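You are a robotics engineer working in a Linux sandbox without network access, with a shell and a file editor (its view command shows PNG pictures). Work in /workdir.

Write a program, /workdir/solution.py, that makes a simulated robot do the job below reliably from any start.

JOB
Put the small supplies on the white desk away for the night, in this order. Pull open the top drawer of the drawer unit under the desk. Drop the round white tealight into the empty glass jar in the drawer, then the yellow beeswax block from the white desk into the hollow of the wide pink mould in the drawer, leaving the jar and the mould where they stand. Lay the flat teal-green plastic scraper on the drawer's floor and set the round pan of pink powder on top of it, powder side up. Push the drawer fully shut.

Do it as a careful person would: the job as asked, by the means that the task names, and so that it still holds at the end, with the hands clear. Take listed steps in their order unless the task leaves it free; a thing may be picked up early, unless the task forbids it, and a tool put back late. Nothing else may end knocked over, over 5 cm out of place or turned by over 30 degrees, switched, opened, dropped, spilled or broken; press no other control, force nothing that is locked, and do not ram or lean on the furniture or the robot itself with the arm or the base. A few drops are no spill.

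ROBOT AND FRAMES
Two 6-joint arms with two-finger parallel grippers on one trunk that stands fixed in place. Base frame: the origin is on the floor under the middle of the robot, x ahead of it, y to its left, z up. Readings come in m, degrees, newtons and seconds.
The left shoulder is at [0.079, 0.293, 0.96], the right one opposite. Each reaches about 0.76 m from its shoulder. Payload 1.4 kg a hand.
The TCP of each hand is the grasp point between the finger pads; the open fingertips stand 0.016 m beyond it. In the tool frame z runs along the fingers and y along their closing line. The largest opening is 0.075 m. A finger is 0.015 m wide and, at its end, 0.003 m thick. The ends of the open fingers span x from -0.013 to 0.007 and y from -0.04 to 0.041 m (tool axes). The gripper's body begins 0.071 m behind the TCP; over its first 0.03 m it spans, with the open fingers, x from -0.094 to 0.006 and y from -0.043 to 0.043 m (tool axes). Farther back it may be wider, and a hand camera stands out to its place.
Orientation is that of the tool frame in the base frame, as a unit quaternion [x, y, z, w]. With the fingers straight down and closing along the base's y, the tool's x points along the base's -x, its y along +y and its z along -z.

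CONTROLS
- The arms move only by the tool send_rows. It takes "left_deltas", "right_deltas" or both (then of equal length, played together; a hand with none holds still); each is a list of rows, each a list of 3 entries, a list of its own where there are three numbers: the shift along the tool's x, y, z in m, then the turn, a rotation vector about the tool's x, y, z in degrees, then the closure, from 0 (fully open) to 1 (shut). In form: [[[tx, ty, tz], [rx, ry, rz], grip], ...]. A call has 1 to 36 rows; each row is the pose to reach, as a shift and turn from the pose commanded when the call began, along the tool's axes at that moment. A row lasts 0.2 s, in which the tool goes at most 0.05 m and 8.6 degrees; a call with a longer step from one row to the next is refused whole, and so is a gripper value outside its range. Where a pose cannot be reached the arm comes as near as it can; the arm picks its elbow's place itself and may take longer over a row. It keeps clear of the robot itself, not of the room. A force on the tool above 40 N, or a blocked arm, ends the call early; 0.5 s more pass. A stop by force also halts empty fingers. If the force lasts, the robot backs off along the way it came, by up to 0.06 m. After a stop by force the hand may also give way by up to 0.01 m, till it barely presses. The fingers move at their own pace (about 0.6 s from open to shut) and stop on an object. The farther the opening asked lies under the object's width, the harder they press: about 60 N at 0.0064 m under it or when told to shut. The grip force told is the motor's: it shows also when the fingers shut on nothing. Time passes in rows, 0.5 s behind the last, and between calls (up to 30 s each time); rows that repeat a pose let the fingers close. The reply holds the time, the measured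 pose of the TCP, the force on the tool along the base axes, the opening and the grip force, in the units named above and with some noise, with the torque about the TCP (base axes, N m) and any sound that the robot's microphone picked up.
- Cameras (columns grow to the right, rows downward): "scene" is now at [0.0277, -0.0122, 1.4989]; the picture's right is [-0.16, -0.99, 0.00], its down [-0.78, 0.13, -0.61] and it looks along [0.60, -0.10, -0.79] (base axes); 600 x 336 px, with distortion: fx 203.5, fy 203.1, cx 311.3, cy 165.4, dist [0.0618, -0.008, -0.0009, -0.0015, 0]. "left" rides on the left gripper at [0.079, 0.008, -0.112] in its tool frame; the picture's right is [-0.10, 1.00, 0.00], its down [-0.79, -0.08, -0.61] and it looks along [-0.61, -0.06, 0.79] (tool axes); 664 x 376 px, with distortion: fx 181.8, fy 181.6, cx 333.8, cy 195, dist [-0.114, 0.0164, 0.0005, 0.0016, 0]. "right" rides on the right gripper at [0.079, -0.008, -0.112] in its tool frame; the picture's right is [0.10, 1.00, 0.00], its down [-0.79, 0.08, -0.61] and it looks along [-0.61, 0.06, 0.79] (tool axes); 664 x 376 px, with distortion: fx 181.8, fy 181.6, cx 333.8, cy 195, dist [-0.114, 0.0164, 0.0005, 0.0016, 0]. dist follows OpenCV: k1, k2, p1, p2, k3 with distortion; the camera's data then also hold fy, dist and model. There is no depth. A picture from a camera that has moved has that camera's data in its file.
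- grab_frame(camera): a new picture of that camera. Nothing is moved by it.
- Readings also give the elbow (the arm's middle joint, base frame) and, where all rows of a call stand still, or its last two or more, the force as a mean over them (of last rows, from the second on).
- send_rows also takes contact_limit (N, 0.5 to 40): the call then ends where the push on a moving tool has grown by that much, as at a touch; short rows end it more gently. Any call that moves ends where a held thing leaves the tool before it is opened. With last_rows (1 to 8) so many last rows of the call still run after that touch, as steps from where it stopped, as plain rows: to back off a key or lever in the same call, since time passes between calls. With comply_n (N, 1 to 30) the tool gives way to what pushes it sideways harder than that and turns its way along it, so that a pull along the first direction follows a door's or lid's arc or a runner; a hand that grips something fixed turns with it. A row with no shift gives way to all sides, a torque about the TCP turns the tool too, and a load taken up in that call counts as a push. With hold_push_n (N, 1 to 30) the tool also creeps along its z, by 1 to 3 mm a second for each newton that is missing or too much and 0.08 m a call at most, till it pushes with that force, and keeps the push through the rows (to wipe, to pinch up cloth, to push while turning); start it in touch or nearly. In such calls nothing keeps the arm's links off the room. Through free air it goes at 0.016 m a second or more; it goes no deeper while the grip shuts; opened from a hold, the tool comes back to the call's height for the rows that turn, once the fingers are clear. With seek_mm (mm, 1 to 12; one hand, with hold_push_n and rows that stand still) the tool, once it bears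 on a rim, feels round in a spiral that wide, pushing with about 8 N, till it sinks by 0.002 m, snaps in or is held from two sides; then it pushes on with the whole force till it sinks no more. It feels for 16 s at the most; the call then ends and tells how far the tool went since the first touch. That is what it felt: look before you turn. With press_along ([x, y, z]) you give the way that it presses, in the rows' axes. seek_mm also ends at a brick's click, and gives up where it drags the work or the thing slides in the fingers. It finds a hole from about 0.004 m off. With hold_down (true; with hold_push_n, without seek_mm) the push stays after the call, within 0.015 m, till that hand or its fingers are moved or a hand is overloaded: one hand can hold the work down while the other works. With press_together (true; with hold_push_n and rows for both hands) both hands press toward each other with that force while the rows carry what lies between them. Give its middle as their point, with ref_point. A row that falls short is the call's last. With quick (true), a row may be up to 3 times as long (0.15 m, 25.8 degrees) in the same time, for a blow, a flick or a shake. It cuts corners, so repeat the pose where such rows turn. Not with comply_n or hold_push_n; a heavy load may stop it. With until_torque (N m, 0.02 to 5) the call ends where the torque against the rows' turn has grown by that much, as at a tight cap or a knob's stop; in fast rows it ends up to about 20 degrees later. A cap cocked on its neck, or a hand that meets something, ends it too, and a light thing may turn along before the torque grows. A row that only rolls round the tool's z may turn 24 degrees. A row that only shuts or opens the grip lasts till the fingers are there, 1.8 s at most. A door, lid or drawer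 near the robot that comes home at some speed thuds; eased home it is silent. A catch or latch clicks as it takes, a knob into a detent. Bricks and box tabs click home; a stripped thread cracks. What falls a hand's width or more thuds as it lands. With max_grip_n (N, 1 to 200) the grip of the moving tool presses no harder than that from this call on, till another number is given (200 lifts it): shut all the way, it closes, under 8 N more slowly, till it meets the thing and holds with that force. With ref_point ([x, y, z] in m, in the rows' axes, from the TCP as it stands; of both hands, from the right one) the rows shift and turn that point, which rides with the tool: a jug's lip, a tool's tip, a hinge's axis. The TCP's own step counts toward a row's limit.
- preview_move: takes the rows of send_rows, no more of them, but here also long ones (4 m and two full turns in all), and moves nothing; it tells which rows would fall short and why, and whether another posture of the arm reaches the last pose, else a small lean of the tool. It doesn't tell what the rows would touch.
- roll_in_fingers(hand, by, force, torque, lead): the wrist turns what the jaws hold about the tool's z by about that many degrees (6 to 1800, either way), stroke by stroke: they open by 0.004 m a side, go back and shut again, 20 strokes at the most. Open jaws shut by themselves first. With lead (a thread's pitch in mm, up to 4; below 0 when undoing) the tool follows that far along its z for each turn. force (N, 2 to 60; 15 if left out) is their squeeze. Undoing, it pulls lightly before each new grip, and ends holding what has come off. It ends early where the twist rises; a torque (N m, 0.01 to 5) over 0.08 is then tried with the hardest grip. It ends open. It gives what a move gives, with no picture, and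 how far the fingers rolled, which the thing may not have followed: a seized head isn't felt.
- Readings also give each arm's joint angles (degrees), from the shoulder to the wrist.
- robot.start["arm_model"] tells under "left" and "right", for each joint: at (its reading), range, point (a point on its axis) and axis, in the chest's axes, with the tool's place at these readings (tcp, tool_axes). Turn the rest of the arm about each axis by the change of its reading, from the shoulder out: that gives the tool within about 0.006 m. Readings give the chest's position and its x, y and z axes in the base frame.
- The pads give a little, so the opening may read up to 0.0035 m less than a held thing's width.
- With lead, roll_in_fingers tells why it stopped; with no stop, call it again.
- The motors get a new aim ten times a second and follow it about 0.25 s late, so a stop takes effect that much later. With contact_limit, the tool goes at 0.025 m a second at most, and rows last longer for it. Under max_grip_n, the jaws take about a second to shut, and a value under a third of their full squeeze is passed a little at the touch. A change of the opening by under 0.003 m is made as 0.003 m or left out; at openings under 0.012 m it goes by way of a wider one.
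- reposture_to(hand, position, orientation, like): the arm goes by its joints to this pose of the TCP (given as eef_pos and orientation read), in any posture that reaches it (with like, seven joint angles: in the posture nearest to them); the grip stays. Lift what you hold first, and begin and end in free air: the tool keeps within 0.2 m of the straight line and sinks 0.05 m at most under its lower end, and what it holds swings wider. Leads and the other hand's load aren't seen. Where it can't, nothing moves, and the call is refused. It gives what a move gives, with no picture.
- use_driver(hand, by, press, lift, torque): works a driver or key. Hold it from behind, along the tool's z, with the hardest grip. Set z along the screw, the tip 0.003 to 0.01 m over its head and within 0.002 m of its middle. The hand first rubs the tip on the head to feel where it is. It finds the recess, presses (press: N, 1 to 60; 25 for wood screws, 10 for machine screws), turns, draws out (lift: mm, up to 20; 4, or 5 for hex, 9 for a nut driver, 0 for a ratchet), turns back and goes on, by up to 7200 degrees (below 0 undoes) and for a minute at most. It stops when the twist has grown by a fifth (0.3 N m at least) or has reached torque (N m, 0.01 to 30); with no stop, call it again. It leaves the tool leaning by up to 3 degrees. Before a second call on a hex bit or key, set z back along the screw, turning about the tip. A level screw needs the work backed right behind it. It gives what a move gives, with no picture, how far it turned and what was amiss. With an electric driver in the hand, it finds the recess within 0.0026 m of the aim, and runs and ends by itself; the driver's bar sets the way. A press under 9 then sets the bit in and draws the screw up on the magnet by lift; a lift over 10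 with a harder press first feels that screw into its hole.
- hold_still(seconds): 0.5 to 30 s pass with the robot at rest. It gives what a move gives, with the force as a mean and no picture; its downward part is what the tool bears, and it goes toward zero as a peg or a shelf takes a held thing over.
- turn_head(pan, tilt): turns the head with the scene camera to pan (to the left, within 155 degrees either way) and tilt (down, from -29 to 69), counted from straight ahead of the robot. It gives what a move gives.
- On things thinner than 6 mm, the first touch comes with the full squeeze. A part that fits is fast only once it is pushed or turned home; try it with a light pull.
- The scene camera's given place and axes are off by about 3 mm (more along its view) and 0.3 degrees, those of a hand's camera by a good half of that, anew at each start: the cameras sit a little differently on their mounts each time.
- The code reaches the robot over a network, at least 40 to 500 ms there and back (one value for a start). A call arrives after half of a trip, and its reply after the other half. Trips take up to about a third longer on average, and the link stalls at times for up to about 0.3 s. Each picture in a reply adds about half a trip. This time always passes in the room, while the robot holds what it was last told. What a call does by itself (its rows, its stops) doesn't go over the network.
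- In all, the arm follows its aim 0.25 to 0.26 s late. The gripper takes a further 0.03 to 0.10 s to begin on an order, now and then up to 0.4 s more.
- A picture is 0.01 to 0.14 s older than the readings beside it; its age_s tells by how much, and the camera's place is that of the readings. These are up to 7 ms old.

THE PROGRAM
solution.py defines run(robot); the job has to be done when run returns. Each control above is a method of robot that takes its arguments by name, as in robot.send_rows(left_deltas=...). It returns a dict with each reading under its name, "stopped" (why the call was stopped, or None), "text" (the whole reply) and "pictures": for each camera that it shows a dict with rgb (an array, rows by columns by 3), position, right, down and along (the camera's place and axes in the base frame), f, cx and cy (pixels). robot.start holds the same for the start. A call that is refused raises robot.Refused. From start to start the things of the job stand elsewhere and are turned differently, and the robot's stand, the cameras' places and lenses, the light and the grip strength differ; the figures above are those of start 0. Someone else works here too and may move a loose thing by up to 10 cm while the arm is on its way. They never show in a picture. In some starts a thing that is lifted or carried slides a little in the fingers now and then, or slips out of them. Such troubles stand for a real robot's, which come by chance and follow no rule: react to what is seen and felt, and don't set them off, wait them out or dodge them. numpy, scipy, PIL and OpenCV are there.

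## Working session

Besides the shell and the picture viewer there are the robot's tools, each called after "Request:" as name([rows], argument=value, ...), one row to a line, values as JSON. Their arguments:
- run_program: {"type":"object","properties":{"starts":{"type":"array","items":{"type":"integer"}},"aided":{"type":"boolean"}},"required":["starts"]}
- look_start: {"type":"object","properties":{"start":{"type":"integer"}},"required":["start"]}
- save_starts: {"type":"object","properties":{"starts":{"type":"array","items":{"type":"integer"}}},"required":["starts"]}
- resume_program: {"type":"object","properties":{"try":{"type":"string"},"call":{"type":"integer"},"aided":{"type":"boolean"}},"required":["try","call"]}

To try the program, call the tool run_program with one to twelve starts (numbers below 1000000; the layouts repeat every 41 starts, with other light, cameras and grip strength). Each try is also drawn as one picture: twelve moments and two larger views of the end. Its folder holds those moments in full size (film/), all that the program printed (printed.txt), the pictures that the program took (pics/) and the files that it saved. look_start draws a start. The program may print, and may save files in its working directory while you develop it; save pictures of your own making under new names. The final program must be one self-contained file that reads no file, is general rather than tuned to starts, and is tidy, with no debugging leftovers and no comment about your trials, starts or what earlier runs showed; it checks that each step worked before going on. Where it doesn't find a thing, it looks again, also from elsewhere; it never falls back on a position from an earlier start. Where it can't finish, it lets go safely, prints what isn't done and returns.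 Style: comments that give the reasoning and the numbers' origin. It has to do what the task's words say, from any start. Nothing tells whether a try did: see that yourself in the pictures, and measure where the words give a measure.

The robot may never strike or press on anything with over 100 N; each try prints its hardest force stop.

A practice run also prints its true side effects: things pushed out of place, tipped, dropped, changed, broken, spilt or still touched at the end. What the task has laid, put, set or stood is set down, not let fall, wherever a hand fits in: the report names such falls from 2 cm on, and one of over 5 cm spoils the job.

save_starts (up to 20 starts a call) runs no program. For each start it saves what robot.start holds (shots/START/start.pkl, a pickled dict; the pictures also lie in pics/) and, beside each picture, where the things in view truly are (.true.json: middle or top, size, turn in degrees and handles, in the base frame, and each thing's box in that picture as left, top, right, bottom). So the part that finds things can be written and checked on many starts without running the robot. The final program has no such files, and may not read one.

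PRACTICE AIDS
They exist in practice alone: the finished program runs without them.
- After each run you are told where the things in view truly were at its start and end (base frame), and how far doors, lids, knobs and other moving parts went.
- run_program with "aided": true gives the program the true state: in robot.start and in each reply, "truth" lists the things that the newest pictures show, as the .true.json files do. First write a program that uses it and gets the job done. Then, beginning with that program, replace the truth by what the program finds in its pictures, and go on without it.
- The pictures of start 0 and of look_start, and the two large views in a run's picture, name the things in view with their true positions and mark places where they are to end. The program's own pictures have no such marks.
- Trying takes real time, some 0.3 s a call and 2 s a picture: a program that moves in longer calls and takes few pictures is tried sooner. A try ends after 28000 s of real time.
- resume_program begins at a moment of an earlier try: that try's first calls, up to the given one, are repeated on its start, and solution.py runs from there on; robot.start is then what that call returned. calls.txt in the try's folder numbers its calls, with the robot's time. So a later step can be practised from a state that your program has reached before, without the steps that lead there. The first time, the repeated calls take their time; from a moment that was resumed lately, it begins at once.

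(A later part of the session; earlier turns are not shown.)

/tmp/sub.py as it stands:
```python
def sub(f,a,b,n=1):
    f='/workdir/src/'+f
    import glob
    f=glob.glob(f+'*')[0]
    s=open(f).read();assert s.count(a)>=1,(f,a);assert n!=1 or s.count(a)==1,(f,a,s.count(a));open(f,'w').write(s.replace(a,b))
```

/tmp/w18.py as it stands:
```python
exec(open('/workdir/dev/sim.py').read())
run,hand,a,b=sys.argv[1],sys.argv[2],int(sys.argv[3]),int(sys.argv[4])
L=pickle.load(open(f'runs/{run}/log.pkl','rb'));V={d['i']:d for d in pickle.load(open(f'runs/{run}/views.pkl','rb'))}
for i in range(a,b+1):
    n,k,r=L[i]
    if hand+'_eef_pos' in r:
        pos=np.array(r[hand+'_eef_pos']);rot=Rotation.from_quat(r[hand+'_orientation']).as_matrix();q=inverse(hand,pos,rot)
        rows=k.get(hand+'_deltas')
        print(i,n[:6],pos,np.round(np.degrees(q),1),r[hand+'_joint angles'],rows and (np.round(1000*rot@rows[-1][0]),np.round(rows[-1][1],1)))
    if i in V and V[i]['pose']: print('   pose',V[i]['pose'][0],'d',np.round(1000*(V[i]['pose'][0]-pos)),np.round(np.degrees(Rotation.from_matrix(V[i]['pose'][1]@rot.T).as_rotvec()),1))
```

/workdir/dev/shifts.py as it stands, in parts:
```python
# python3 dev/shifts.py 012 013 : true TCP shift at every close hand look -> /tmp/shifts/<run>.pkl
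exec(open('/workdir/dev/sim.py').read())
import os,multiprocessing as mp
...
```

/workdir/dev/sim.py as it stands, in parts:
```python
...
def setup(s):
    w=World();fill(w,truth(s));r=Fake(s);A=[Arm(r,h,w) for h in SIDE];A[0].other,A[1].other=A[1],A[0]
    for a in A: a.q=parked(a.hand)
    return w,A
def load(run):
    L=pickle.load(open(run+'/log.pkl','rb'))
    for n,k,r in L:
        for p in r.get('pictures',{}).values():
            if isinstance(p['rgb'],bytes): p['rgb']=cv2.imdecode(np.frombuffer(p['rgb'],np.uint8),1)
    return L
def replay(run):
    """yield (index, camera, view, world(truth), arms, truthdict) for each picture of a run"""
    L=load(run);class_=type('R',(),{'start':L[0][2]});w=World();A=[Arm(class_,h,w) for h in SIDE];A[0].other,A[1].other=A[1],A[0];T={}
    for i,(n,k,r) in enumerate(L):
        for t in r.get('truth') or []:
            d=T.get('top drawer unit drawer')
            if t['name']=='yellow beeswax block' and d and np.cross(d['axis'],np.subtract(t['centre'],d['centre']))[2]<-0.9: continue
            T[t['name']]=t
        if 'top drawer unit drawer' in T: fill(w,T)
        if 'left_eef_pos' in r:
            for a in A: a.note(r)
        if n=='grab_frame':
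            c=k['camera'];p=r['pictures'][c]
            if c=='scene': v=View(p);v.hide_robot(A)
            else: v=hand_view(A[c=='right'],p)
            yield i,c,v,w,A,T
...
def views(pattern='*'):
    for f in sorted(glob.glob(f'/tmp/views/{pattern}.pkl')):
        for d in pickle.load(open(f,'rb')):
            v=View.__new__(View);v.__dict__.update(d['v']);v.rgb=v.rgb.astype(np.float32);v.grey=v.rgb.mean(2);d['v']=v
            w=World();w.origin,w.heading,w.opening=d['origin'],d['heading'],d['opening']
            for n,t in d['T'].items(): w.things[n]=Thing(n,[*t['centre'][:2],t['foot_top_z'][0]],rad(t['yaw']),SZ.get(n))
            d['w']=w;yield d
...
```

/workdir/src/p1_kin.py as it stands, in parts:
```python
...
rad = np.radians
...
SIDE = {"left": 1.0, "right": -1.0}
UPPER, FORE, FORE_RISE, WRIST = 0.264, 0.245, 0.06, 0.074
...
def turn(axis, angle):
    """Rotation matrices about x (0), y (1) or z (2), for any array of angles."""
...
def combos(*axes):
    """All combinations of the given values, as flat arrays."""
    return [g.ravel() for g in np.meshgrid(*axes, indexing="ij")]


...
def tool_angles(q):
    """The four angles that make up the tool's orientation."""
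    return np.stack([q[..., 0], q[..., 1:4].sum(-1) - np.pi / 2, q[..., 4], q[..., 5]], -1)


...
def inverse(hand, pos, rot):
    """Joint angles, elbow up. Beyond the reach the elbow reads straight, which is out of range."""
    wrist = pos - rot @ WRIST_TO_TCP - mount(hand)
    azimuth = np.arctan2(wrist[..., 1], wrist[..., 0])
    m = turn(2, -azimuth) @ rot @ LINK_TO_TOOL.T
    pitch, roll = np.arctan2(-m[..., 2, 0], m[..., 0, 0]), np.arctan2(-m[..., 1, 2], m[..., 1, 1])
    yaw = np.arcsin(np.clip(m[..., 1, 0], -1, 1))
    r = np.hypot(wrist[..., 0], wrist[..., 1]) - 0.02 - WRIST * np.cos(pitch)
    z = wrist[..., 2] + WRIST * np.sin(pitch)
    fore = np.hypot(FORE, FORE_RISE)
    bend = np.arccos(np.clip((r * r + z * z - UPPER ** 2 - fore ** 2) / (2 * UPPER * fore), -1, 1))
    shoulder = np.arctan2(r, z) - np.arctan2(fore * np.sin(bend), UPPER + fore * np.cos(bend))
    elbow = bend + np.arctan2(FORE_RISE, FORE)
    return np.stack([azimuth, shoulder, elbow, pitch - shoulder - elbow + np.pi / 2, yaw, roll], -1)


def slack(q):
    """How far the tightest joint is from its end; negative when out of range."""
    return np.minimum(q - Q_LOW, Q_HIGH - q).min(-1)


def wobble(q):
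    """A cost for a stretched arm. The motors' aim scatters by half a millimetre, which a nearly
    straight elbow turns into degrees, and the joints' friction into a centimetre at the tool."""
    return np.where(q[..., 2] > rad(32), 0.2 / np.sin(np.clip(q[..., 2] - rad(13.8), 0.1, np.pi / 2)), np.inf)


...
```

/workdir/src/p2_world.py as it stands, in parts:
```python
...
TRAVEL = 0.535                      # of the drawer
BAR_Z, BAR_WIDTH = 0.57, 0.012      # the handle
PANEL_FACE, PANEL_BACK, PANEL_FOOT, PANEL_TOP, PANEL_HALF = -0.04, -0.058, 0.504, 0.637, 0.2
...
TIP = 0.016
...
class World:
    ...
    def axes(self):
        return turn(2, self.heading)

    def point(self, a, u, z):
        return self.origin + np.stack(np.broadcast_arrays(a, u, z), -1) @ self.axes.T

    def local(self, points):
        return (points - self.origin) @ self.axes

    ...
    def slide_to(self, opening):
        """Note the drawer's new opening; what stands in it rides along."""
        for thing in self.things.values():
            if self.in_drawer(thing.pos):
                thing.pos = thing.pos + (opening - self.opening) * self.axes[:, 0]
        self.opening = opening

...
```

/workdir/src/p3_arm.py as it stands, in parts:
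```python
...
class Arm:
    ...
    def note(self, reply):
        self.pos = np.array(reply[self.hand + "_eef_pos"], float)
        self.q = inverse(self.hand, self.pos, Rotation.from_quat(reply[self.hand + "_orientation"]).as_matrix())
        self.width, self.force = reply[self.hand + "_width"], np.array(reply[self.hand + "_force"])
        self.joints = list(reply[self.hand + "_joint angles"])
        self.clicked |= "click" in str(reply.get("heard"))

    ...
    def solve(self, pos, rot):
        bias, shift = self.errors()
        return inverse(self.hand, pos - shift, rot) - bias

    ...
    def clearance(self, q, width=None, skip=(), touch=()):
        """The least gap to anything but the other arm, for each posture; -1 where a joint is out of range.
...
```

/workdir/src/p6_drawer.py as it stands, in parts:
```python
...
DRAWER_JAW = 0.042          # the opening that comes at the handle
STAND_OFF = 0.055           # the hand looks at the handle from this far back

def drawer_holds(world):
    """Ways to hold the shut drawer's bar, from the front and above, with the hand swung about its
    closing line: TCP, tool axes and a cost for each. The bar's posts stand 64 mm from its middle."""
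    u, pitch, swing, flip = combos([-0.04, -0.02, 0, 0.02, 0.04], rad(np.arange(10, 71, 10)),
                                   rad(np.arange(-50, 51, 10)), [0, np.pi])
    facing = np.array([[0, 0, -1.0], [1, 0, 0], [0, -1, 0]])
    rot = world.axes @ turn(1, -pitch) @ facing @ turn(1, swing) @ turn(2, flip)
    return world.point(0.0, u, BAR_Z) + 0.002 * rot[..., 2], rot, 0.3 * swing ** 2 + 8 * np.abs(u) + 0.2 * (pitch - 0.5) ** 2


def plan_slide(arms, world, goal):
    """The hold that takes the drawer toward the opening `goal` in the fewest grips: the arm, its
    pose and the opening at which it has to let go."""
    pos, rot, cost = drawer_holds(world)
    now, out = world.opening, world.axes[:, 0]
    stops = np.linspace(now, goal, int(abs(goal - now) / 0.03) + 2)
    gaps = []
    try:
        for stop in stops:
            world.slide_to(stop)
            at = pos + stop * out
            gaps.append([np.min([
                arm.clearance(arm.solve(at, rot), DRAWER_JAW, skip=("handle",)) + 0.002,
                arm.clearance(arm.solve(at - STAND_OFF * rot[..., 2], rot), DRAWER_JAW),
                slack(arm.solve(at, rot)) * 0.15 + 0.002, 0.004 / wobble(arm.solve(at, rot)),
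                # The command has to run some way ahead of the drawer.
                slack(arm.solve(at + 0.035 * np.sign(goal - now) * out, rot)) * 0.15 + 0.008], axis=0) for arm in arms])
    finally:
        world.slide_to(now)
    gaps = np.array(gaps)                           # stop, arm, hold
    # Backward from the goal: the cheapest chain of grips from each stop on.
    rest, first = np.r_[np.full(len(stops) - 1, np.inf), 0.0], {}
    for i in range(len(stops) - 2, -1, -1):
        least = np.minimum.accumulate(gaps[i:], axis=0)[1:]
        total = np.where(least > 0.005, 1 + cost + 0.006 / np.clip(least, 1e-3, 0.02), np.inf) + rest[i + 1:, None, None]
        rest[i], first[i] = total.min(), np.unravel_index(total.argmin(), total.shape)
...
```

```bash
cd /workdir && grep '^L' runs/029_start162463/trace.txt | tail -12 | cut -c1-150; grep '^slide' runs/029_start567122/trace.txt runs/028_start310207/trace.txt runs/028_start617533/trace.txt; python3 /tmp/w18.py 029_start567122 left 258 270; cat src/p4*.py
```

```text
L205 l scr[0,3] pan[1,4] rol peg sh[ 3  3 -2] 0.1s
L219 head jar[9,3] mou[2,2] scr[1,4] pan[0,3] rol peg  0.3s
L223 l scr[1,4] rol peg sh[ 1  0 -4] 0.2s
L226 l scr[1,4] rol peg sh[ 2 -2 -4] 0.1s
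L240 l jar[-29,,6] mou[2,2] rol peg sh[0 7 0] 0.9s
L255 l jar[-29,,6] mou[2,2] scr[4,0] rol peg sh[ 1 10 -4] 1.1s
L259 l pan[1,5] rol peg sh[-3  3 -2] 0.3s
L262 l pan[1,5] rol peg sh[-1  3 -2] 0.3s
L277 l mou[1,-2] scr[3,0] rol peg sh[ 6 10 -4] 0.2s
L280 l mou[-1,-1] scr[4,0] rol peg sh[ 2  9 -5] 0.3s
L283 l mou[1,-2] scr[4,1] rol peg sh[ 2  9 -6] 0.3s
L295 l mou[0,-2] rol peg sh[ 4  7 -4] 0.2s
runs/029_start567122/trace.txt:slide left [0.628  0.0421 0.569 ] [ 0.834  -0.2489 -0.4924] 0.17833333333333334
runs/029_start567122/trace.txt:slide right [0.6325 0.0205 0.569 ] [ 0.6119  0.6128 -0.5   ] 0.15800000000000003
runs/029_start567122/trace.txt:slide right [ 0.5376 -0.0741  0.5693] [ 0.531   0.7775 -0.3368] 0.535
runs/029_start567122/trace.txt:slide right [ 0.2635 -0.3486  0.5693] [ 0.531   0.7775 -0.3368] 0.17833333333333334
runs/029_start567122/trace.txt:slide left [ 0.5079 -0.1065  0.569 ] [ 0.834  -0.2489 -0.4924] 0.0
runs/028_start310207/trace.txt:slide left [0.6262 0.0597 0.569 ] [ 0.8329 -0.2527 -0.4924] 0.17833333333333334
runs/028_start310207/trace.txt:slide right [ 0.5414 -0.0781  0.5693] [ 0.5345  0.7751 -0.3368] 0.535
runs/028_start310207/trace.txt:slide right [ 0.274  -0.3435  0.5693] [ 0.5345  0.7751 -0.3368] 0.2080555555555556
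runs/028_start310207/trace.txt:slide left [ 0.4823 -0.1112  0.569 ] [ 0.8329 -0.2527 -0.4924] 0.0
runs/028_start617533/trace.txt:slide left [0.6327 0.063  0.569 ] [ 0.8339 -0.2494 -0.4924] 0.20805555555555555
runs/028_start617533/trace.txt:slide right [ 0.5288 -0.0948  0.5693] [ 0.5315  0.7772 -0.3368] 0.535
runs/028_start617533/trace.txt:slide right [ 0.2821 -0.3415  0.5693] [ 0.5315  0.7772 -0.3368] 0.2377777777777778
runs/028_start617533/trace.txt:slide left [ 0.4694 -0.1285  0.5689] [ 0.769  -0.3143 -0.5567] 0.0
258 send_r [ 0.489 -0.097  0.589] [-53.4  94.2  64.6 -35.   33.2  27.2] [53.4, 94.2, 0.0, 64.6, -35.0, 123.2, -27.2] (array([ 33.,  -3., -20.]), array([0.8, 0.9, 0.8]))
259 send_r [ 0.508 -0.102  0.578] [-52.  100.1  52.9 -29.4  32.1  28. ] [52.0, 100.1, 0.0, 52.9, -29.5, 122.1, -28.0] (array([ 21.,  -6., -12.]), array([-0.1,  0.2, -0. ]))
260 send_r [ 0.509 -0.103  0.577] [-52.  100.4  52.5 -29.4  32.   28.2] [52.0, 100.4, 0.0, 52.4, -29.4, 122.1, -28.2] (array([0., 0., 0.]), array([0., 0., 0.]))
261 send_r [0.628 0.016 0.574] [-33.2 103.9  45.8 -30.1  16.4  38.9] [33.3, 103.9, 0.0, 45.7, -29.9, 106.5, -39.0] (array([122., 123.,  -1.]), array([0.2, 0.4, 0.1]))
262 send_r [0.632 0.019 0.575] [-32.7 104.1  45.2 -29.7  15.8  39.1] [32.7, 104.1, 0.0, 45.2, -29.7, 105.9, -39.2] (array([ 6.,  6., -0.]), array([-0.,  0., -0.]))
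263 send_r [0.643 0.03  0.574] [-30.7 104.9  43.4 -29.2  13.3  39.8] [30.7, 104.9, 0.0, 43.5, -29.3, 103.3, -39.8] (array([ 6.,  6., -0.]), array([-0., -0., -0.]))
264 send_r [0.645 0.03  0.575] [-30.7 105.4  41.9 -28.   13.9  39.7] [30.7, 105.3, 0.0, 42.1, -28.2, 103.8, -39.7] (array([ 6.,  6., -0.]), array([ 0., -0.,  0.]))
265 repost [0.644 0.03  0.575] [-30.8 105.4  41.9 -28.   13.9  39.7] [30.8, 105.3, 0.0, 42.1, -28.2, 103.9, -39.7] None
266 send_r [0.645 0.031 0.575] [-30.7 105.4  41.8 -27.9  13.8  39.7] [30.7, 105.3, 0.0, 42.1, -28.1, 103.9, -39.7] (array([2., 2., 0.]), array([0., 0., 0.]))
267 send_r [0.643 0.028 0.575] [-31.1 105.3  42.3 -28.4  14.1  39.7] [31.1, 105.4, 0.0, 42.2, -28.4, 104.1, -39.6] (array([-9., -2., -8.]), array([-0.4,  0.8,  0.9]))
268 send_r [0.642 0.029 0.573] [-31.1 105.4  42.2 -28.3  14.3  39.7] [31.1, 105.4, 0.0, 42.4, -28.5, 104.3, -39.7] (array([0., 0., 0.]), array([0., 0., 0.]))
269 send_r [0.594 0.045 0.596] [-32.6  90.6  73.7 -44.5  16.2  39.2] [32.6, 90.6, 0.0, 73.8, -44.6, 106.1, -39.1] (array([-39.,  10.,  40.]), array([-0.9, -1.1, -1. ]))
270 hold_s [0.594 0.045 0.596] [-32.6  90.6  73.8 -44.6  16.1  39.1] [32.6, 90.6, 0.0, 73.8, -44.6, 106.1, -39.1] None
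# ------------------------------------------------------------------ pictures
class View:
    """A picture with its camera. `hidden` marks where the robot itself is in the way."""

    def __init__(self, picture):
        self.rgb = picture["rgb"].astype(np.float32)
        self.grey = self.rgb.mean(2)
        self.focal = np.array([picture["f"], picture.get("fy", picture["f"])])
        self.centre = np.array([picture["cx"], picture["cy"]])
        self.dist = np.array(picture.get("dist", np.zeros(5)), float)
        self.pos = np.array(picture["position"], float)
        self.rot = Rotation.from_matrix(np.stack([picture[k] for k in ("right", "down", "along")], 1)).as_matrix()
        self.hidden = np.zeros(self.grey.shape, np.uint8)

    def pixels(self, local, limit=5.5):
        """Pixels of points given in the camera's own axes; far outside where there are none."""
        xy = local[..., :2] / np.maximum(local[..., 2:], 1e-4)
        x, y, r2 = xy[..., 0], xy[..., 1], (xy ** 2).sum(-1)
        k1, k2, p1, p2, _ = self.dist
        bent = xy * (1 + k1 * r2 + k2 * r2 * r2)[..., None] + np.stack(
            [2 * p1 * x * y + p2 * (r2 + 2 * x * x), p1 * (r2 + 2 * y * y) + 2 * p2 * x * y], -1)
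        return np.where((r2 < limit)[..., None], bent * self.focal + self.centre, -999.0)

    def project(self, points):
        return self.pixels((points - self.pos) @ self.rot)

    def ray(self, uv):
        """The directions in which pixels look."""
        xy = (uv - self.centre) / self.focal
        for _ in range(12):
            local = np.concatenate([xy, np.ones_like(xy[..., :1])], -1)
            xy = np.clip(xy + (uv - self.pixels(local, np.inf)) / self.focal, -2.5, 2.5)
        return unit(local) @ self.rot.T

    def meet(self, uv, z):
        """Where the pixels' rays meet a level."""
        ray = self.ray(uv)
        return self.pos + ray * (z - self.pos[2]) / np.minimum(ray[..., 2:], -1e-3)

    def at(self, uv, image):
        """The image between its pixels; NaN outside of it and behind the robot."""
        place = [uv[..., 1], uv[..., 0]]
        blocked = map_coordinates(self.hidden, place, order=0, cval=1) > 0
        return np.where(blocked, np.nan, map_coordinates(image, place, order=1, mode="nearest"))

    def sample(self, points, image):
        return self.at(self.project(points), image)

    def hide_balls(self, centres, radii):
        """Mark spheres as hidden, by their outline as seen from the camera."""
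        angles = np.linspace(0, 2 * np.pi, 14)[:, None]
        for centre, radius in zip(centres, radii):
            sight = centre - self.pos
            side = unit(np.cross(sight, [0.3, 0.5, 0.8]))
            rim = centre + radius * (np.cos(angles) * side + np.sin(angles) * np.cross(unit(sight), side))
            self.hide_hull(rim)

    def hide_hull(self, points, grow=0):
        uv = self.project(points)
        uv = uv[uv[:, 0] > -999]
        if len(uv) > 2:
            hull = cv2.convexHull(np.round(uv).astype(np.int32))
            cv2.fillConvexPoly(self.hidden, hull, 1)
            if grow:
                cv2.polylines(self.hidden, [hull], True, 1, 2 * grow)

    def hide_robot(self, arms):
        x, y, z = combos([-0.08, 0.16], np.linspace(-0.42, 0.42, 15), [0.865, 0.9])
        self.hide_hull(np.stack([x, y, z], 1))
        for arm in arms:
            centres, radii = arm.spheres(arm.q)
            shoulder, elbow = forward(arm.hand, arm.q)[2][:2]
            self.hide_balls(centres, radii + 0.012)
            self.hide_balls(shoulder + np.linspace(-0.15, 1, 8)[:, None] * (elbow - shoulder), [0.052] * 8)

    def segments(self):
        """Straight edges: for each, the normal of its plane of sight, the ray to its middle
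        (both in the camera's axes) and the angle that it spans."""
        x, y = np.meshgrid(np.arange(-420.0, 420), np.arange(-260.0, 240))
        focal = self.focal[0]
        uv = self.pixels(np.stack([x / focal, y / focal, np.ones_like(x)], -1)).astype(np.float32)
        flat = cv2.remap(self.grey, uv[..., 0], uv[..., 1], cv2.INTER_CUBIC, borderMode=cv2.BORDER_REPLICATE)
        found = cv2.createLineSegmentDetector(cv2.LSD_REFINE_STD, 0.8, 0.8, 1.0).detect(
            flat.clip(0, 255).astype(np.uint8))[0]
        ends = np.zeros((0, 2, 2)) if found is None else found.reshape(-1, 2, 2)
        rays = unit(np.concatenate([(ends - [420, 260]) / focal, np.ones(ends.shape[:2] + (1,))], -1))
        share = np.linspace(0, 1, 9)[:, None]
        along = self.pixels(rays[:, :1] * (1 - share) + rays[:, 1:] * share)
        normals = np.cross(rays[:, 0], rays[:, 1])
        span = np.linalg.norm(normals, axis=1)
        keep = (span > 0.07) & (np.isnan(self.at(along, self.grey)).mean(1) < 0.3)
        return unit(normals[keep]), unit(rays[keep].sum(1)), span[keep]


def robust_step(residual, jacobian, sigma, prior_info, prior_pull, scale):
    """One Gauss-Newton step in which residuals well beyond `scale` lose their weight."""
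    weight = 1 / (1 + (residual / scale) ** 2) ** 2 / sigma ** 2
    info = jacobian.T @ (jacobian * weight[:, None]) + prior_info
    return -np.linalg.solve(info, jacobian.T @ (weight * residual) + prior_info @ prior_pull), info


def learn_tilt(arm, view):
    """Most straight edges in the room run along the desk's three axes. How they lie in a hand's
    picture tells the hand's true orientation to about 0.3 degrees, and so the arm's offsets."""
    normals, middles, span = view.segments()
    sigma = np.hypot(0.004 / span, 0.004)           # 0.75 px over the length, and 0.25 degrees
    angles = tool_angles(arm.q)
    in_tool = tool_axes(*angles).T @ view.rot

    def misfit(offset):
        axes = (tool_axes(*(angles + offset)) @ in_tool).T @ arm.world.axes
        return normals @ axes / np.maximum(np.sqrt(1 - (middles @ axes) ** 2), 0.2)

    # Play in the gears shifts the offsets a little from posture to posture.
    cov = arm.offset_cov + np.eye(4) * rad(0.25) ** 2
    offset, rows, info = arm.offset.copy(), np.arange(len(span)), np.linalg.inv(cov)
    for width in (0.06, 0.03, 0.015, 0.008, 0.004, 0, 0, 0):
        all_three = misfit(offset)
        nearest = np.abs(all_three).argmin(1)
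        residual = all_three[rows, nearest]
        jacobian = np.stack([(misfit(offset + 1e-5 * e)[rows, nearest] - residual) / 1e-5 for e in np.eye(4)], 1)
        step, info = robust_step(residual, jacobian, sigma, np.linalg.inv(cov), offset - arm.offset,
                                 2 * np.hypot(sigma, width))
        offset += step
    arm.offset, arm.offset_cov = offset, np.linalg.inv(info)


def hand_view(arm, picture):
    """The view of a hand's camera, put where the camera truly is."""
    view = View(picture)
    pos, read, _ = forward(arm.hand, arm.q)
    view.hide_robot([arm.other])
    for side in (1, -1):                            # its own fingers and body
        pad = arm.width / 2
        finger = [[x, side * (pad + y), z] for x, z, thick in ((0.007, 0.016, 0.003), (-0.006, 0.016, 0.003),
                  (0.008, -0.058, 0.026), (-0.095, -0.058, 0.026)) for y in (0, thick)]
        view.hide_hull(pos + np.array(finger) @ read.T, grow=5)
    body = np.stack(combos([-0.095, 0.008], [-0.048, 0.048], [-0.056, -0.087]), 1)
    view.hide_hull(pos + body @ read.T, grow=4)
    column = np.stack(combos([-0.06, -0.012], [-0.032, 0.032], [-0.08, -0.11, -0.13]), 1)
    view.hide_hull(pos + column @ read.T, grow=4)
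    learn_tilt(arm, view)
    true_pos, true_rot = arm.pose()
    view.pos, view.rot = true_pos + true_rot @ read.T @ (view.pos - pos), true_rot @ read.T @ view.rot
    return view


def edge_offsets(view, uv, normals, image, reach):
    """Where along each normal (px, within `reach`) the image falls most steeply, and how steeply
    (NaN where that cannot be seen)."""
    steps = np.arange(-reach, reach + 0.1, 0.5)
    profile = view.at(uv[:, None] + steps[:, None] * normals[:, None], image)
    fall = gaussian_filter1d(-np.gradient(profile, 0.5, axis=1), 1.0, axis=1, truncate=2)
    blocked = np.isnan(fall[:, len(steps) // 2])
    fall = np.nan_to_num(fall)
    k, rows = fall[:, 1:-1].argmax(1) + 1, np.arange(len(uv))
    before, peak, after = fall[rows, k - 1], fall[rows, k], fall[rows, k + 1]
    strength = np.where((before == 0) | (after == 0) | (peak < np.maximum(before, after)), 0, peak)
    return steps[k] + 0.5 * summit(before, peak, after), np.where(blocked, np.nan, strength)


def summit(before, peak, after):
    """Where the parabola through three evenly spaced values is highest, in steps from the middle one."""
    return np.clip(0.5 * (before - after) / np.minimum(before - 2 * peak + after, -1e-9), -1, 1)


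# ------------------------------------------------------------ finding the desk
def find_desk(view):
    """The desk frame (origin, heading) to a centimetre or two: where the desk's top best covers what
    is white in the picture, with the wooden desk at its far end. None if nothing looks like it."""
    # The room's level edges run two ways, at right angles: this gives the heading but for quarter turns.
    normals, _, span = view.segments()
    level = np.cross(normals @ view.rot.T, UP)
    headings, trial = np.arctan2(level[:, 1], level[:, 0]), rad(np.arange(0, 90, 0.25))
    votes = (span * np.exp(-(wrap(trial[:, None] - headings, np.pi / 2) / rad(1.2)) ** 2)).sum(1)
    # The top is the brightest thing in the room. Against that, in log units, its dimmest part is 0.2
    # darker and 0.07 redder; the floor is at least 0.33 darker and 0.11 redder, the wood 0.6 redder.
    red, _, blue = np.moveaxis(np.log(view.rgb + 8), 2, 0)
    brightest = blue > np.percentile(blue, 95)
    warm = red - blue - np.median((red - blue)[brightest])
    white = np.clip((blue - np.median(blue[brightest]) - 1.5 * warm + 0.38) / 0.1, -1, 1)
    wooden = np.clip((warm - 0.4) / 0.1, -1, 1)
    cell = 0.005
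    a, u = np.meshgrid(np.arange(-1.6, 0.4, cell), np.arange(-2.0, 1.3, cell), indexing="ij")

    def total(image, a0, a1, u0, u1):
        """For each cell as the frame's origin, the integral of what is seen of `image` over a rectangle."""
        sums = cv2.integral(np.nan_to_num(view.sample(plane, image))) * cell ** 2
        rows = [np.clip(np.arange(len(a)) + round(end / cell), 0, len(a))[:, None] for end in (a0, a1)]
        cols = [np.clip(np.arange(a.shape[1]) + round(end / cell), 0, a.shape[1]) for end in (u0, u1)]
        return sums[rows[1], cols[1]] - sums[rows[0], cols[1]] - sums[rows[1], cols[0]] + sums[rows[0], cols[0]]

    best = (0.05, None)                 # m2 of white, at the least
    for heading in trial[votes.argmax()] + np.arange(4) * np.pi / 2:
        plane = np.stack([a, u, np.full_like(a, DESK_TOP)], -1) @ turn(2, heading).T
        # Clutter covers half of the top behind the clear strip, so there dark counts for little.
        score = (total(white, -CLEAR_DEPTH, DESK_EDGE, DESK_START, DESK_END) + total(wooden, -0.25, 0.3, -1.1, DESK_START)
                 + total(0.4 * white + 0.25, -0.7, -CLEAR_DEPTH, DESK_START, DESK_END))
        # The handle faces the robot, and is ahead of it and within its reach.
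        score[(a > -0.03) | (plane[..., 0] < 0.15) | (np.hypot(a, u) > 0.9)] = 0
        k = np.unravel_index(score.argmax(), score.shape)
        if score[k] > best[0]:
            best = (score[k], (plane[k] * [1, 1, 0], wrap(heading)))
    return best[1]


def fit_desk(view, world):
    """Refine the desk frame by the top's front edge and one of its ends, to a fraction of a pixel,
    if enough of them is in sight."""
    # Each edge: its two ends in the desk frame, with the white side on the left. The front edge looks
    # 4 mm farther out than it is, since its bright face shows as well.
    edges = [((DESK_EDGE + 0.004, -0.46, DESK_TOP), (DESK_EDGE + 0.004, DESK_END - 0.01, DESK_TOP)),
             ((-0.01, DESK_END, DESK_TOP), (-0.33, DESK_END, DESK_TOP)),
             ((-0.25, DESK_START, DESK_TOP), (-0.02, DESK_START, DESK_TOP))]
    points = np.vstack([np.linspace(*edge, 50) for edge in edges])
    along = np.repeat([unit(np.subtract(end, start)) for start, end in edges], 50, axis=0)
    start = fit = np.r_[world.origin[:2], world.heading]

    def place(x, shift=0.0):
        return view.project(np.r_[x[:2], 0] + (points + shift) @ turn(2, x[2]).T)

    for reach in (5, 3, 2, 2):
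        uv = place(fit)
        run = unit(place(fit, 0.001 * along) - uv)
        normals = np.stack([-run[:, 1], run[:, 0]], 1)
        offset, strength = edge_offsets(view, uv, normals, view.grey, reach)
        jacobian = np.stack([((place(fit + 1e-5 * e) - uv) * normals).sum(1) / 1e-5 for e in np.eye(3)], 1)
        good = strength > 2
        counts = good.reshape(-1, 50).sum(1)
        if min(counts[0], counts[1:].max()) < 10:
            return
        good[100:] &= counts[1] < 20    # the head's aim is off by 0.3 degrees: the far end is the last resort
        fit = fit + robust_step(-offset[good], jacobian[good], 1.0, np.diag(1 / np.square([0.03, 0.03, 0.002])), fit - start, reach / 2)[0]
    world.origin, world.heading = np.r_[fit[:2], 0], fit[2]


def find_front(view, world):
    """How far the drawer's front is from where it was expected, as a hand's camera sees it from
    close by: the shift that best lays the panel's upper and lower edge and the shiny bar on the picture."""
    light, along = gaussian_filter(np.log(view.grey + 8), 0.6), world.axes[:, 1]
    a, z = combos(*[np.arange(-0.033, 0.0331, 0.0015)] * 2)

    def edge(line_a, line_z, half, aside=0.0):
        points = world.point(world.opening + line_a + a[:, None], np.linspace(-half, half, 24), line_z + z[:, None])
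        sight = points - view.pos
        across = unit(np.cross(along, sight))
        step = across * 0.004 * np.linalg.norm(sight, axis=-1, keepdims=True)       # about 0.7 px
        points = points + aside * across
        return np.nan_to_num(np.tanh((view.sample(points + step, light) - view.sample(points - step, light)) / 0.08))

    score = sum(np.abs(edge(PANEL_FACE, level, PANEL_HALF - 0.02).mean(1)) for level in (PANEL_TOP, PANEL_FOOT))
    for aside, weight in ((0.0, 0.2), (0.003, 0.3), (0.006, 0.6), (0.0105, -0.5), (0.014, -0.3)):
        score += weight * sum(np.abs(edge(0.0, BAR_Z, 0.06, side * aside)).mean(1) for side in (1, -1))
    k = (score - 0.08 * (a ** 2 + z ** 2) / 0.015 ** 2).argmax()
    return np.array([a[k], 0, z[k]]) @ world.axes.T
```

```bash
cd /workdir && for r in runs/02[6-9]_*; do grep -B2 -A1 '^!!.*passed its limit' $r/trace.txt | grep -v '^L' | cut -c1-130 | sed "s|^|$(basename $r) |" ; done | head -60; for r in runs/02[6-9]_*; do echo -n "$(grep -c '^!!.*click' $r/trace.txt) "; done
```

```text
026_start33   #189 330.3 r n=3 [0.4165, 0.2575, 0.5924] F[-0.8, -5.1, 4.5] w=0.0113 g=34.8  
026_start33   #190 331.7 r n=3 [0.4188, 0.2605, 0.5921] F[3.6, 2.6, -1.0] w=0.0115 g=34.9 stopped in row 3 (right hand): the force on the tool
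026_start33 !! 190 stopped in row 3 (right hand): the force on the tool passed its limit at 52 N (the readings are from after the stop); the c
026_start33   #191 332.5 r n=0 [0.4189, 0.2599, 0.5923] F[-1.2, -2.2, 1.7] w=0.0113 g=34.6  
027_start28   #105 243.5 r n=3 [0.558, -0.2156, 0.6184] F[3.7, -0.4, -8.8] w=0.0749 g=0.1  
027_start28   #106 245.4 r n=7 [0.5234, -0.1798, 0.6445] F[3.6, 0.0, -3.9] w=0.0749 g=0.1 stopped in row 5 (right hand): the force on the tool
027_start28 !! 106 stopped in row 5 (right hand): the force on the tool passed its limit at 40 N (the readings are from after the stop); the c
027_start28   #107 246.5 r n=0 [0.5223, -0.1808, 0.6437] F[-0.5, -0.2, 0.0] w=0.0749 g=0.1  
027_start28 --
027_start28   #138 301.3 r n=0 [0.5594, -0.2199, 0.6199] F[0.3, -0.1, 0.5] w=0.0749 g=0.1  
027_start28   #139 303.0 r n=7 [0.5344, -0.1899, 0.6345] F[-1.0, -0.6, 1.6] w=0.0749 g=0.0 stopped in row 4 (right hand): the force on the too
027_start28 !! 139 stopped in row 4 (right hand): the force on the tool passed its limit at 40 N (the readings are from after the stop); the c
027_start28   #140 304.1 r n=0 [0.5338, -0.1905, 0.6346] F[-1.6, -1.5, 0.8] w=0.0749 g=0.1  
028_start464459 !! 248  ['heard: click']
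028_start464459   #249 479.4 r n=6 [0.4187, 0.2519, 0.5871] F[2.5, 1.9, 0.1] w=0.0114 g=38.3 stopped in row 6 (right hand): the force on the tool 
028_start464459 !! 249 stopped in row 6 (right hand): the force on the tool passed its limit at 40 N (the readings are from after the stop); the c
028_start464459   #250 480.4 r n=0 [0.4191, 0.2514, 0.5873] F[-1.1, -0.3, 1.8] w=0.0113 g=37.9  
029_start162463 held 0.0117 [-0.0011 -0.0011 -0.003 ] [0.0011 0.0006 0.0005]
029_start162463   #22 40.7 l n=12 [0.6126, 0.0546, 0.5453] F[-10.8, 2.3, 6.0] w=0.012 g=36.7 stopped in row 4 (left hand): the force on the tool p
029_start162463 !! 22 stopped in row 4 (left hand): the force on the tool passed its limit at 40 N (the readings are from after the stop); the com
029_start162463   #23 41.6 l n=0 [0.6119, 0.0548, 0.5459] F[-1.1, 1.4, 1.6] w=0.0117 g=36.4  
029_start162463 --
029_start162463   #326 612.2 l n=6 [0.6028, 0.0841, 0.4956] F[9.4, -9.1, -13.3] w=0.0117 g=39.2  
029_start162463   #327 613.9 l n=6 [0.6351, 0.0804, 0.5444] F[-6.5, 4.0, 5.3] w=0.0 g=3.9 stopped in row 3 (left hand): the force on the tool pass
029_start162463 !! 327 stopped in row 3 (left hand): the force on the tool passed its limit at 114 N (the readings are from after the stop); the c
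029_start162463   #328 614.8 l n=0 [0.6616, 0.0768, 0.5815] F[-15.2, 7.5, 15.4] w=0.0 g=3.8  ['heard: click']
029_start162463 !! 328  ['heard: click']
029_start162463   #329 615.6 l n=3 [0.6737, 0.082, 0.5998] F[-10.3, 5.6, 7.6] w=0.0 g=0.1 stopped in row 1 (left hand): the force on the tool pass
029_start162463 !! 329 stopped in row 1 (left hand): the force on the tool passed its limit at 40 N (the readings are from after the stop); the co
029_start162463   #330 616.5 l n=0 [0.6497, 0.094, 0.5759] F[-24.5, 9.8, 14.3] w=0.0 g=0.5  
029_start162463   #331 618.4 l n=9 [0.6164, 0.107, 0.5574] F[-13.2, 7.6, 8.3] w=0.0135 g=0.1 stopped in row 6 (left hand): the force on the tool p
029_start162463 !! 331 stopped in row 6 (left hand): the force on the tool passed its limit at 40 N (the readings are from after the stop); the co
029_start162463   #332 619.8 l n=0 [0.6085, 0.1131, 0.5535] F[-6.1, 2.9, 4.6] w=0.0122 g=0.1  
029_start162463   #333 621.7 l n=36 [0.6046, 0.0995, 0.5929] F[-3.6, 1.6, 2.8] w=0.0203 g=0.1 stopped in row 5 (left hand): the force on the tool 
029_start162463 !! 333 stopped in row 5 (left hand): the force on the tool passed its limit at 40 N (the readings are from after the stop); the co
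029_start162463   #334 622.6 l n=0 [0.6044, 0.1, 0.5928] F[0.5, 0.1, 0.2] w=0.0203 g=0.1  
029_start567122 held 0.0118 [0.0064 0.0064 0.0075] [0.0007 0.0005 0.    ]
029_start567122   #23 45.7 l n=12 [0.6158, 0.0326, 0.5807] F[-9.2, 4.6, 6.8] w=0.0118 g=37.3 stopped in row 4 (left hand): the force on the tool p
029_start567122 !! 23 stopped in row 4 (left hand): the force on the tool passed its limit at 40 N (the readings are from after the stop); the com
029_start567122   #24 46.7 l n=0 [0.6158, 0.0319, 0.5809] F[-0.6, -0.4, -0.1] w=0.0118 g=36.8  
1 1 1 1 1 1 1 1 1 1 1 0 1 1 0 1 1 1 1 1 1 1 1 1 1 1 1 1 1 1 1 1 1 1 1 1 
```

```bash
cd /workdir && cp -r src /tmp/bak9 && cat > /tmp/t20.py <<'E'
exec(open('/workdir/dev/sim.py').read())
import inspect,re
src=open('/workdir/src/p6_drawer.py').read()
old='slack(arm.solve(at + 0.035 * np.sign(goal - now) * out, rot)) * 0.15 + 0.008]'
assert old in src
def variant(new):
    g=dict(globals());exec(src.replace(old,new),g);return g['plan_slide']
P={'old':variant(old),'e30':variant(old[:-1]+', 1.0*(arm.solve(at + 0.04 * np.sign(goal - now) * out, rot)[...,2]>rad(30))]'),
 'e34':variant(old[:-1]+', 1.0*(arm.solve(at + 0.04 * np.sign(goal - now) * out, rot)[...,2]>rad(34))]')}
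seen={}
for s in range(40):
    w,A=setup(s);seen.setdefault((round(np.degrees(w.heading)),*np.round(w.origin[:2],2)),s)
def job(a):
    key,s=a;rng=np.random.default_rng(s);res={k:[] for k in P}
    for t in range(5):
        w,A=setup(s)
        for x in A: x.offset=rng.normal(size=4)*rad(2.5);x.shift=rng.normal(size=3)*0.005
        for k,f in P.items():
            w.slide_to(0);n=0
            try:
                for goal in (TRAVEL,0.0):
                    while w.opening!=goal:
                        arm,pos,rot,stop=f(A,w,goal);n+=1;w.slide_to(stop)
                res[k].append(str(n))
            except Trouble: res[k].append('X')
    return f'{s} {key[0]} {key[1]:.2f} {key[2]:.2f} '+' '.join(k+':'+''.join(v) for k,v in res.items())
import multiprocessing as mp
with mp.Pool(2) as p:
    for r in p.imap(job,list(seen.items())): print(r,flush=True)
E
time python3 /tmp/t20.py
```

```text
0 -135 0.64 -0.03 old:4X433 e30:4XX33 e34:XXX33
1 -135 0.64 0.04 old:44444 e30:44444 e34:44444
2 -135 0.57 0.11 old:44444 e30:44444 e34:44444
5 -90 0.48 0.33 old:44444 e30:44444 e34:44444
7 90 0.47 -0.38 old:44444 e30:44444 e34:44444
8 -90 0.48 0.23 old:44332 e30:44333 e34:44333
9 -90 0.38 0.33 old:44444 e30:44444 e34:44444
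11 -90 0.43 0.23 old:22222 e30:22222 e34:22322
13 90 0.42 -0.33 old:44444 e30:44444 e34:44444
14 90 0.47 -0.28 old:44444 e30:44444 e34:44444
15 -90 0.43 0.18 old:22222 e30:22222 e34:22222
16 -90 0.53 0.28 old:44444 e30:44444 e34:44444
18 -90 0.53 0.38 old:44444 e30:44444 e34:44444
20 90 0.52 -0.23 old:34444 e30:34444 e34:34444
22 135 0.60 -0.01 old:43334 e30:43334 e34:43334
26 90 0.52 -0.33 old:44444 e30:44444 e34:44444
27 -135 0.64 0.11 old:44444 e30:44444 e34:44444
30 -135 0.57 -0.03 old:22222 e30:22222 e34:22222
34 -90 0.48 0.13 old:22222 e30:22222 e34:22222
real	1m45.801s
user	3m24.638s
sys	0m0.200s
```

```bash
cd /workdir && cat > /tmp/t21.py <<'E'
exec(open('/workdir/dev/sim.py').read())
keys={}
for s in range(40):
    w,A=setup(s);keys.setdefault((round(np.degrees(w.heading)),*map(float,np.round(w.origin[:2],2))),[]).append(s)
print({k:v for k,v in keys.items() if abs(k[0])==135})
def job(t):
    rng=np.random.default_rng(t);w,A=setup(0)
    for x in A: x.offset=rng.normal(size=4)*rad(2.2);x.shift=rng.normal(size=3)*0.005
    out=[]
    pos,rot,cost=drawer_holds(w)
    for a in A:
        q=a.solve(pos,rot);g=np.minimum(a.clearance(q,DRAWER_JAW,skip=('handle',))+.002,a.clearance(a.solve(pos-STAND_OFF*rot[...,2],rot),DRAWER_JAW))
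        ok=(g>.005)&(slack(q)>.02);ql=a.solve(pos-.035*w.axes[:,0],rot)
        out.append('%s best elbow %.0f lead %.0f'%(a.hand[0],np.degrees(q[ok,2].max()) if ok.any() else 0,np.degrees(ql[ok,2].max()) if ok.any() else 0))
    for goal in (TRAVEL,0.0):
        try:
            while w.opening!=goal:
                arm,pos,rot,stop=plan_slide(A,w,goal);w.slide_to(stop);out.append('%s%.2f'%(arm.hand[0],stop))
        except Trouble: out.append('X');w.slide_to(goal)
    return f'{t} '+' '.join(out)
import multiprocessing as mp
with mp.Pool(2) as p:
    for r in p.imap(job,range(24)): print(r,flush=True)
E
time python3 /tmp/t21.py; cat > /tmp/w21.py <<'E'
exec(open('/workdir/dev/sim.py').read())
out=[]
for f in sorted(glob.glob('/workdir/runs/02[4-9]*/views.pkl')):
    V=pickle.load(open(f,'rb'));L=pickle.load(open(f.replace('views','log'),'rb'))
    for h in SIDE:
        v=[d for d in V if d['cam']==h]
        if not v: continue
        d=v[-1];i=d['i']
        while h+'_eef_pos' not in L[i][2]: i-=1
        r=L[i][2];q=inverse(h,np.array(r[h+'_eef_pos']),Rotation.from_quat(r[h+'_orientation']).as_matrix());q2=inverse(h,*d['pose'])
        out.append(np.degrees(tool_angles(q2)-tool_angles(q)))
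out=np.array(out);print(len(out),out.mean(0),out.std(0),np.abs(out).max(0))
E
python3 /tmp/w21.py
```

```text
{(-135, 0.64, -0.03): [0, 3, 4, 6, 12, 17, 31, 39], (-135, 0.64, 0.04): [1, 10, 19, 21, 32], (-135, 0.57, 0.11): [2], (135, 0.6, -0.01): [22], (-135, 0.64, 0.11): [27], (-135, 0.57, -0.03): [30]}
0 l best elbow 41 lead 33 r best elbow 50 lead 14 r0.24 r0.54 r0.18 l0.00
1 l best elbow 53 lead 48 r best elbow 56 lead 32 r0.54 r0.15 r0.00
2 l best elbow 44 lead 37 r best elbow 56 lead 31 r0.54 r0.15 r0.00
3 l best elbow 47 lead 37 r best elbow 49 lead 14 r0.24 r0.54 r0.18 l0.00
4 l best elbow 37 lead 29 r best elbow 52 lead 14 r0.15 r0.54 r0.18 l0.00
5 l best elbow 34 lead 19 r best elbow 54 lead 26 r0.15 r0.54 r0.18 r0.00
6 l best elbow 53 lead 49 r best elbow 46 lead 14 r0.18 r0.54 r0.15 l0.00
7 l best elbow 46 lead 39 r best elbow 53 lead 20 r0.15 r0.54 r0.18 l0.00
8 l best elbow 0 lead 0 r best elbow 54 lead 26 r0.54 X
9 l best elbow 41 lead 34 r best elbow 55 lead 30 r0.24 r0.54 r0.24 r0.00
10 l best elbow 0 lead 0 r best elbow 54 lead 28 r0.15 r0.54 r0.15 r0.00
11 l best elbow 54 lead 48 r best elbow 63 lead 45 r0.54 r0.12 r0.00
12 l best elbow 59 lead 54 r best elbow 58 lead 37 r0.54 r0.18 r0.00
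13 l best elbow 41 lead 29 r best elbow 51 lead 14 r0.15 r0.54 r0.18 l0.00
14 l best elbow 30 lead 14 r best elbow 53 lead 25 r0.15 r0.54 r0.15 r0.00
15 l best elbow 29 lead 14 r best elbow 44 lead 14 r0.15 r0.54 X
16 l best elbow 52 lead 48 r best elbow 48 lead 14 r0.18 r0.54 r0.18 l0.00
17 l best elbow 47 lead 40 r best elbow 57 lead 34 r0.54 r0.24 r0.00
18 l best elbow 41 lead 33 r best elbow 61 lead 41 r0.54 r0.15 r0.00
19 l best elbow 52 lead 47 r best elbow 63 lead 46 r0.54 r0.21 r0.00
20 l best elbow 56 lead 51 r best elbow 56 lead 32 r0.15 r0.54 r0.18 r0.00
21 l best elbow 54 lead 49 r best elbow 60 lead 40 r0.54 r0.18 r0.00
22 l best elbow 24 lead 14 r best elbow 55 lead 30 r0.54 r0.21 r0.00
23 l best elbow 51 lead 45 r best elbow 52 lead 22 r0.18 r0.54 r0.18 l0.00
89 [0.006 0.067 0.369 0.016] [1.197 2.789 1.658 2.529] [3.029 7.539 4.742 6.871]
real	0m8.921s
user	0m16.894s
sys	0m0.104s
```

```bash
cd /workdir && cat /tmp/sub.py && python3 - <<'E'
exec(open('/tmp/sub.py').read())
sub('p1','''    """Joint angles, elbow up. Beyond the reach the elbow reads straight, which is out of range."""''',
'''    """Joint angles, elbow up. For a pose beyond the reach they give the nearest one that has the
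    elbow 6 degrees from straight, which is out of range."""''')
sub('p1','''(2 * UPPER * fore), -1, 1))''','''(2 * UPPER * fore), -1, np.cos(rad(6.2))))''')
sub('p6','''def drawer_holds(world):
    """Ways to hold the shut drawer's bar, from the front and above, with the hand swung about its
    closing line: TCP, tool axes and a cost for each. The bar's posts stand 64 mm from its middle."""
    u, pitch, swing, flip = combos([-0.04, -0.02, 0, 0.02, 0.04], rad(np.arange(10, 71, 10)),
                                   rad(np.arange(-50, 51, 10)), [0, np.pi])
    facing = np.array([[0, 0, -1.0], [1, 0, 0], [0, -1, 0]])
    rot = world.axes @ turn(1, -pitch) @ facing @ turn(1, swing) @ turn(2, flip)
    return world.point(0.0, u, BAR_Z) + 0.002 * rot[..., 2], rot, 0.3 * swing ** 2 + 8 * np.abs(u) + 0.2 * (pitch - 0.5) ** 2
''','''def drawer_holds(world, pulling):
    """Ways to set a hand to the shut drawer, from the front and above, swung about its closing line:
    TCP, tool axes and a cost for each. To pull, it grips the bar between its posts, which stand 64 mm
    from the middle. To push, its shut fingertips bear on the panel beside the bar, where the arms
    reach it with more to spare."""
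    u, pitch, swing, flip = combos([-0.04, -0.02, 0, 0.02, 0.04] if pulling else [-0.16, -0.12, 0.12, 0.16],
                                   rad(np.arange(10, 71, 10)), rad(np.arange(-50, 51, 10)), [0, np.pi])
    facing = np.array([[0, 0, -1.0], [1, 0, 0], [0, -1, 0]])
    rot = world.axes @ turn(1, -pitch) @ facing @ turn(1, swing) @ turn(2, flip)
    if pulling:
        return world.point(0.0, u, BAR_Z) + 0.002 * rot[..., 2], rot, 0.3 * swing ** 2 + 8 * np.abs(u) + 0.2 * (pitch - 0.5) ** 2
    return world.point(PANEL_FACE, u, PANEL_TOP - 0.035) - TIP * rot[..., 2], rot, swing ** 2 + pitch ** 2 + 2 * np.abs(u)
''')
sub('p6','''    pos, rot, cost = drawer_holds(world)
    now, out = world.opening, world.axes[:, 0]
''','''    now, out = world.opening, world.axes[:, 0]
    pos, rot, cost = drawer_holds(world, goal > now)
    jaw, skip, touch = (DRAWER_JAW, ("handle",), ()) if goal > now else (0.0, (), ("panel",))
''')
sub('p6','''                arm.clearance(arm.solve(at, rot), DRAWER_JAW, skip=("handle",)) + 0.002,
                arm.clearance(arm.solve(at - STAND_OFF * rot[..., 2], rot), DRAWER_JAW),
                slack(arm.solve(at, rot)) * 0.15 + 0.002, 0.004 / wobble(arm.solve(at, rot)),
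                # The command has to run some way ahead of the drawer.
                slack(arm.solve(at + 0.035 * np.sign(goal - now) * out, rot)) * 0.15 + 0.008], axis=0) for arm in arms])
''','''                arm.clearance(q, jaw, skip, touch) + 0.002,
                arm.clearance(arm.solve(at - STAND_OFF * rot[..., 2], rot), jaw),
                slack(q) * 0.15 + 0.002, slack(ahead) * 0.15 + 0.008, 0.004 / np.maximum(wobble(q), wobble(ahead))], axis=0)
                # The command has to run some 35 mm ahead of the drawer.
                for arm in arms for q, ahead in [(arm.solve(at, rot), arm.solve(at + 0.035 * np.sign(goal - now) * out, rot))]])
''')
E
cat > /tmp/t20.py <<'E'
exec(open('/workdir/dev/sim.py').read())
seen={}
for s in range(40):
    w,A=setup(s);seen.setdefault((round(np.degrees(w.heading)),*np.round(w.origin[:2],2)),s)
def job(a):
    key,s=a;rng=np.random.default_rng(s);res=[];ex=[]
    for t in range(40 if s==0 else 10):
        w,A=setup(s)
        for x in A: x.offset=rng.normal(size=4)*rad([1.2,2.8,1.7,2.5])*(t>0);x.shift=rng.normal(size=3)*0.005*(t>0)
        r=''
        for goal in (TRAVEL,0.0):
            n=0
            try:
                while w.opening!=goal:
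                    o=w.opening;arm,pos,rot,stop=plan_slide(A,w,goal);n+=1;w.slide_to(stop)
                    if t==0 and goal==0: ex.append('%s u%.2f ang%.0f el%.0f to %.2f'%(arm.hand[0],w.local(pos+TIP*rot[:,2])[1],np.degrees(np.arccos(-rot[:,2]@w.axes[:,0])),np.degrees(arm.solve(pos+(stop-o)*w.axes[:,0],rot)[2]),stop))
                r+=str(n)
            except Trouble: r+='X';w.slide_to(goal)
        res.append(r)
    return f'{s} {key[0]} {key[1]:.2f} {key[2]:.2f} '+' '.join(res)+' | '+'; '.join(ex)
import multiprocessing as mp
with mp.Pool(2) as p:
    for r in p.imap(job,list(seen.items())): print(r,flush=True)
E
time python3 /tmp/t20.py
```

```text
def sub(f,a,b,n=1):
    f='/workdir/src/'+f
    import glob
    f=glob.glob(f+'*')[0]
    s=open(f).read();assert s.count(a)>=1,(f,a);assert n!=1 or s.count(a)==1,(f,a,s.count(a));open(f,'w').write(s.replace(a,b))
0 -135 0.64 -0.03 1X 2X 2X 1X 1X 2X 1X 2X 1X 2X 2X 1X 2X 2X 1X 2X 1X 2X 2X 2X 2X 1X 2X 1X 1X 1X 1X 2X 1X 1X 1X 1X 2X 2X 2X 2X 2X 1X 1X 2X | 
1 -135 0.64 0.04 2X 2X 2X 2X 2X 2X 2X 2X 2X 2X | 
2 -135 0.57 0.11 2X 2X 2X 2X 2X 2X 2X 2X 2X 2X | 
5 -90 0.48 0.33 2X 2X 2X 2X 2X 2X 2X 2X 2X 2X | 
7 90 0.47 -0.38 2X 2X 2X 2X 2X 2X 2X 2X 2X 2X | 
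8 -90 0.48 0.23 1X 2X 1X 1X 1X 1X 1X 2X 1X 1X | 
9 -90 0.38 0.33 2X 2X 2X 2X 2X 2X 2X 2X 2X 2X | 
11 -90 0.43 0.23 1X 1X 1X 1X 1X 1X 1X 1X 1X 1X | 
13 90 0.42 -0.33 2X 2X 2X 2X 2X 2X 2X 2X 2X 2X | 
14 90 0.47 -0.28 2X 2X 2X 2X 2X 2X 2X 2X 2X 2X | 
15 -90 0.43 0.18 1X 1X 1X 1X 1X 1X 1X 1X 1X 1X | 
16 -90 0.53 0.28 2X 2X 2X 2X 2X 2X 2X 2X 2X 2X | 
18 -90 0.53 0.38 2X 2X 2X 2X 2X 2X 2X 2X 2X 2X | 
20 90 0.52 -0.23 2X 2X 2X 2X 2X 2X 2X 1X 2X 2X | 
22 135 0.60 -0.01 1X 1X 1X 1X 2X 1X 1X 1X 1X 1X | 
26 90 0.52 -0.33 2X 2X 2X 2X 2X 2X 2X 2X 2X 2X | 
27 -135 0.64 0.11 2X 2X 2X 2X 2X 2X 2X 2X 2X 2X | 
30 -135 0.57 -0.03 1X 1X 1X 1X 1X 1X 1X 1X 1X 1X | 
34 -90 0.48 0.13 1X 1X 1X 1X 1X 1X 1X 1X 1X 1X | 
real	1m2.933s
user	2m1.994s
sys	0m0.201s
```

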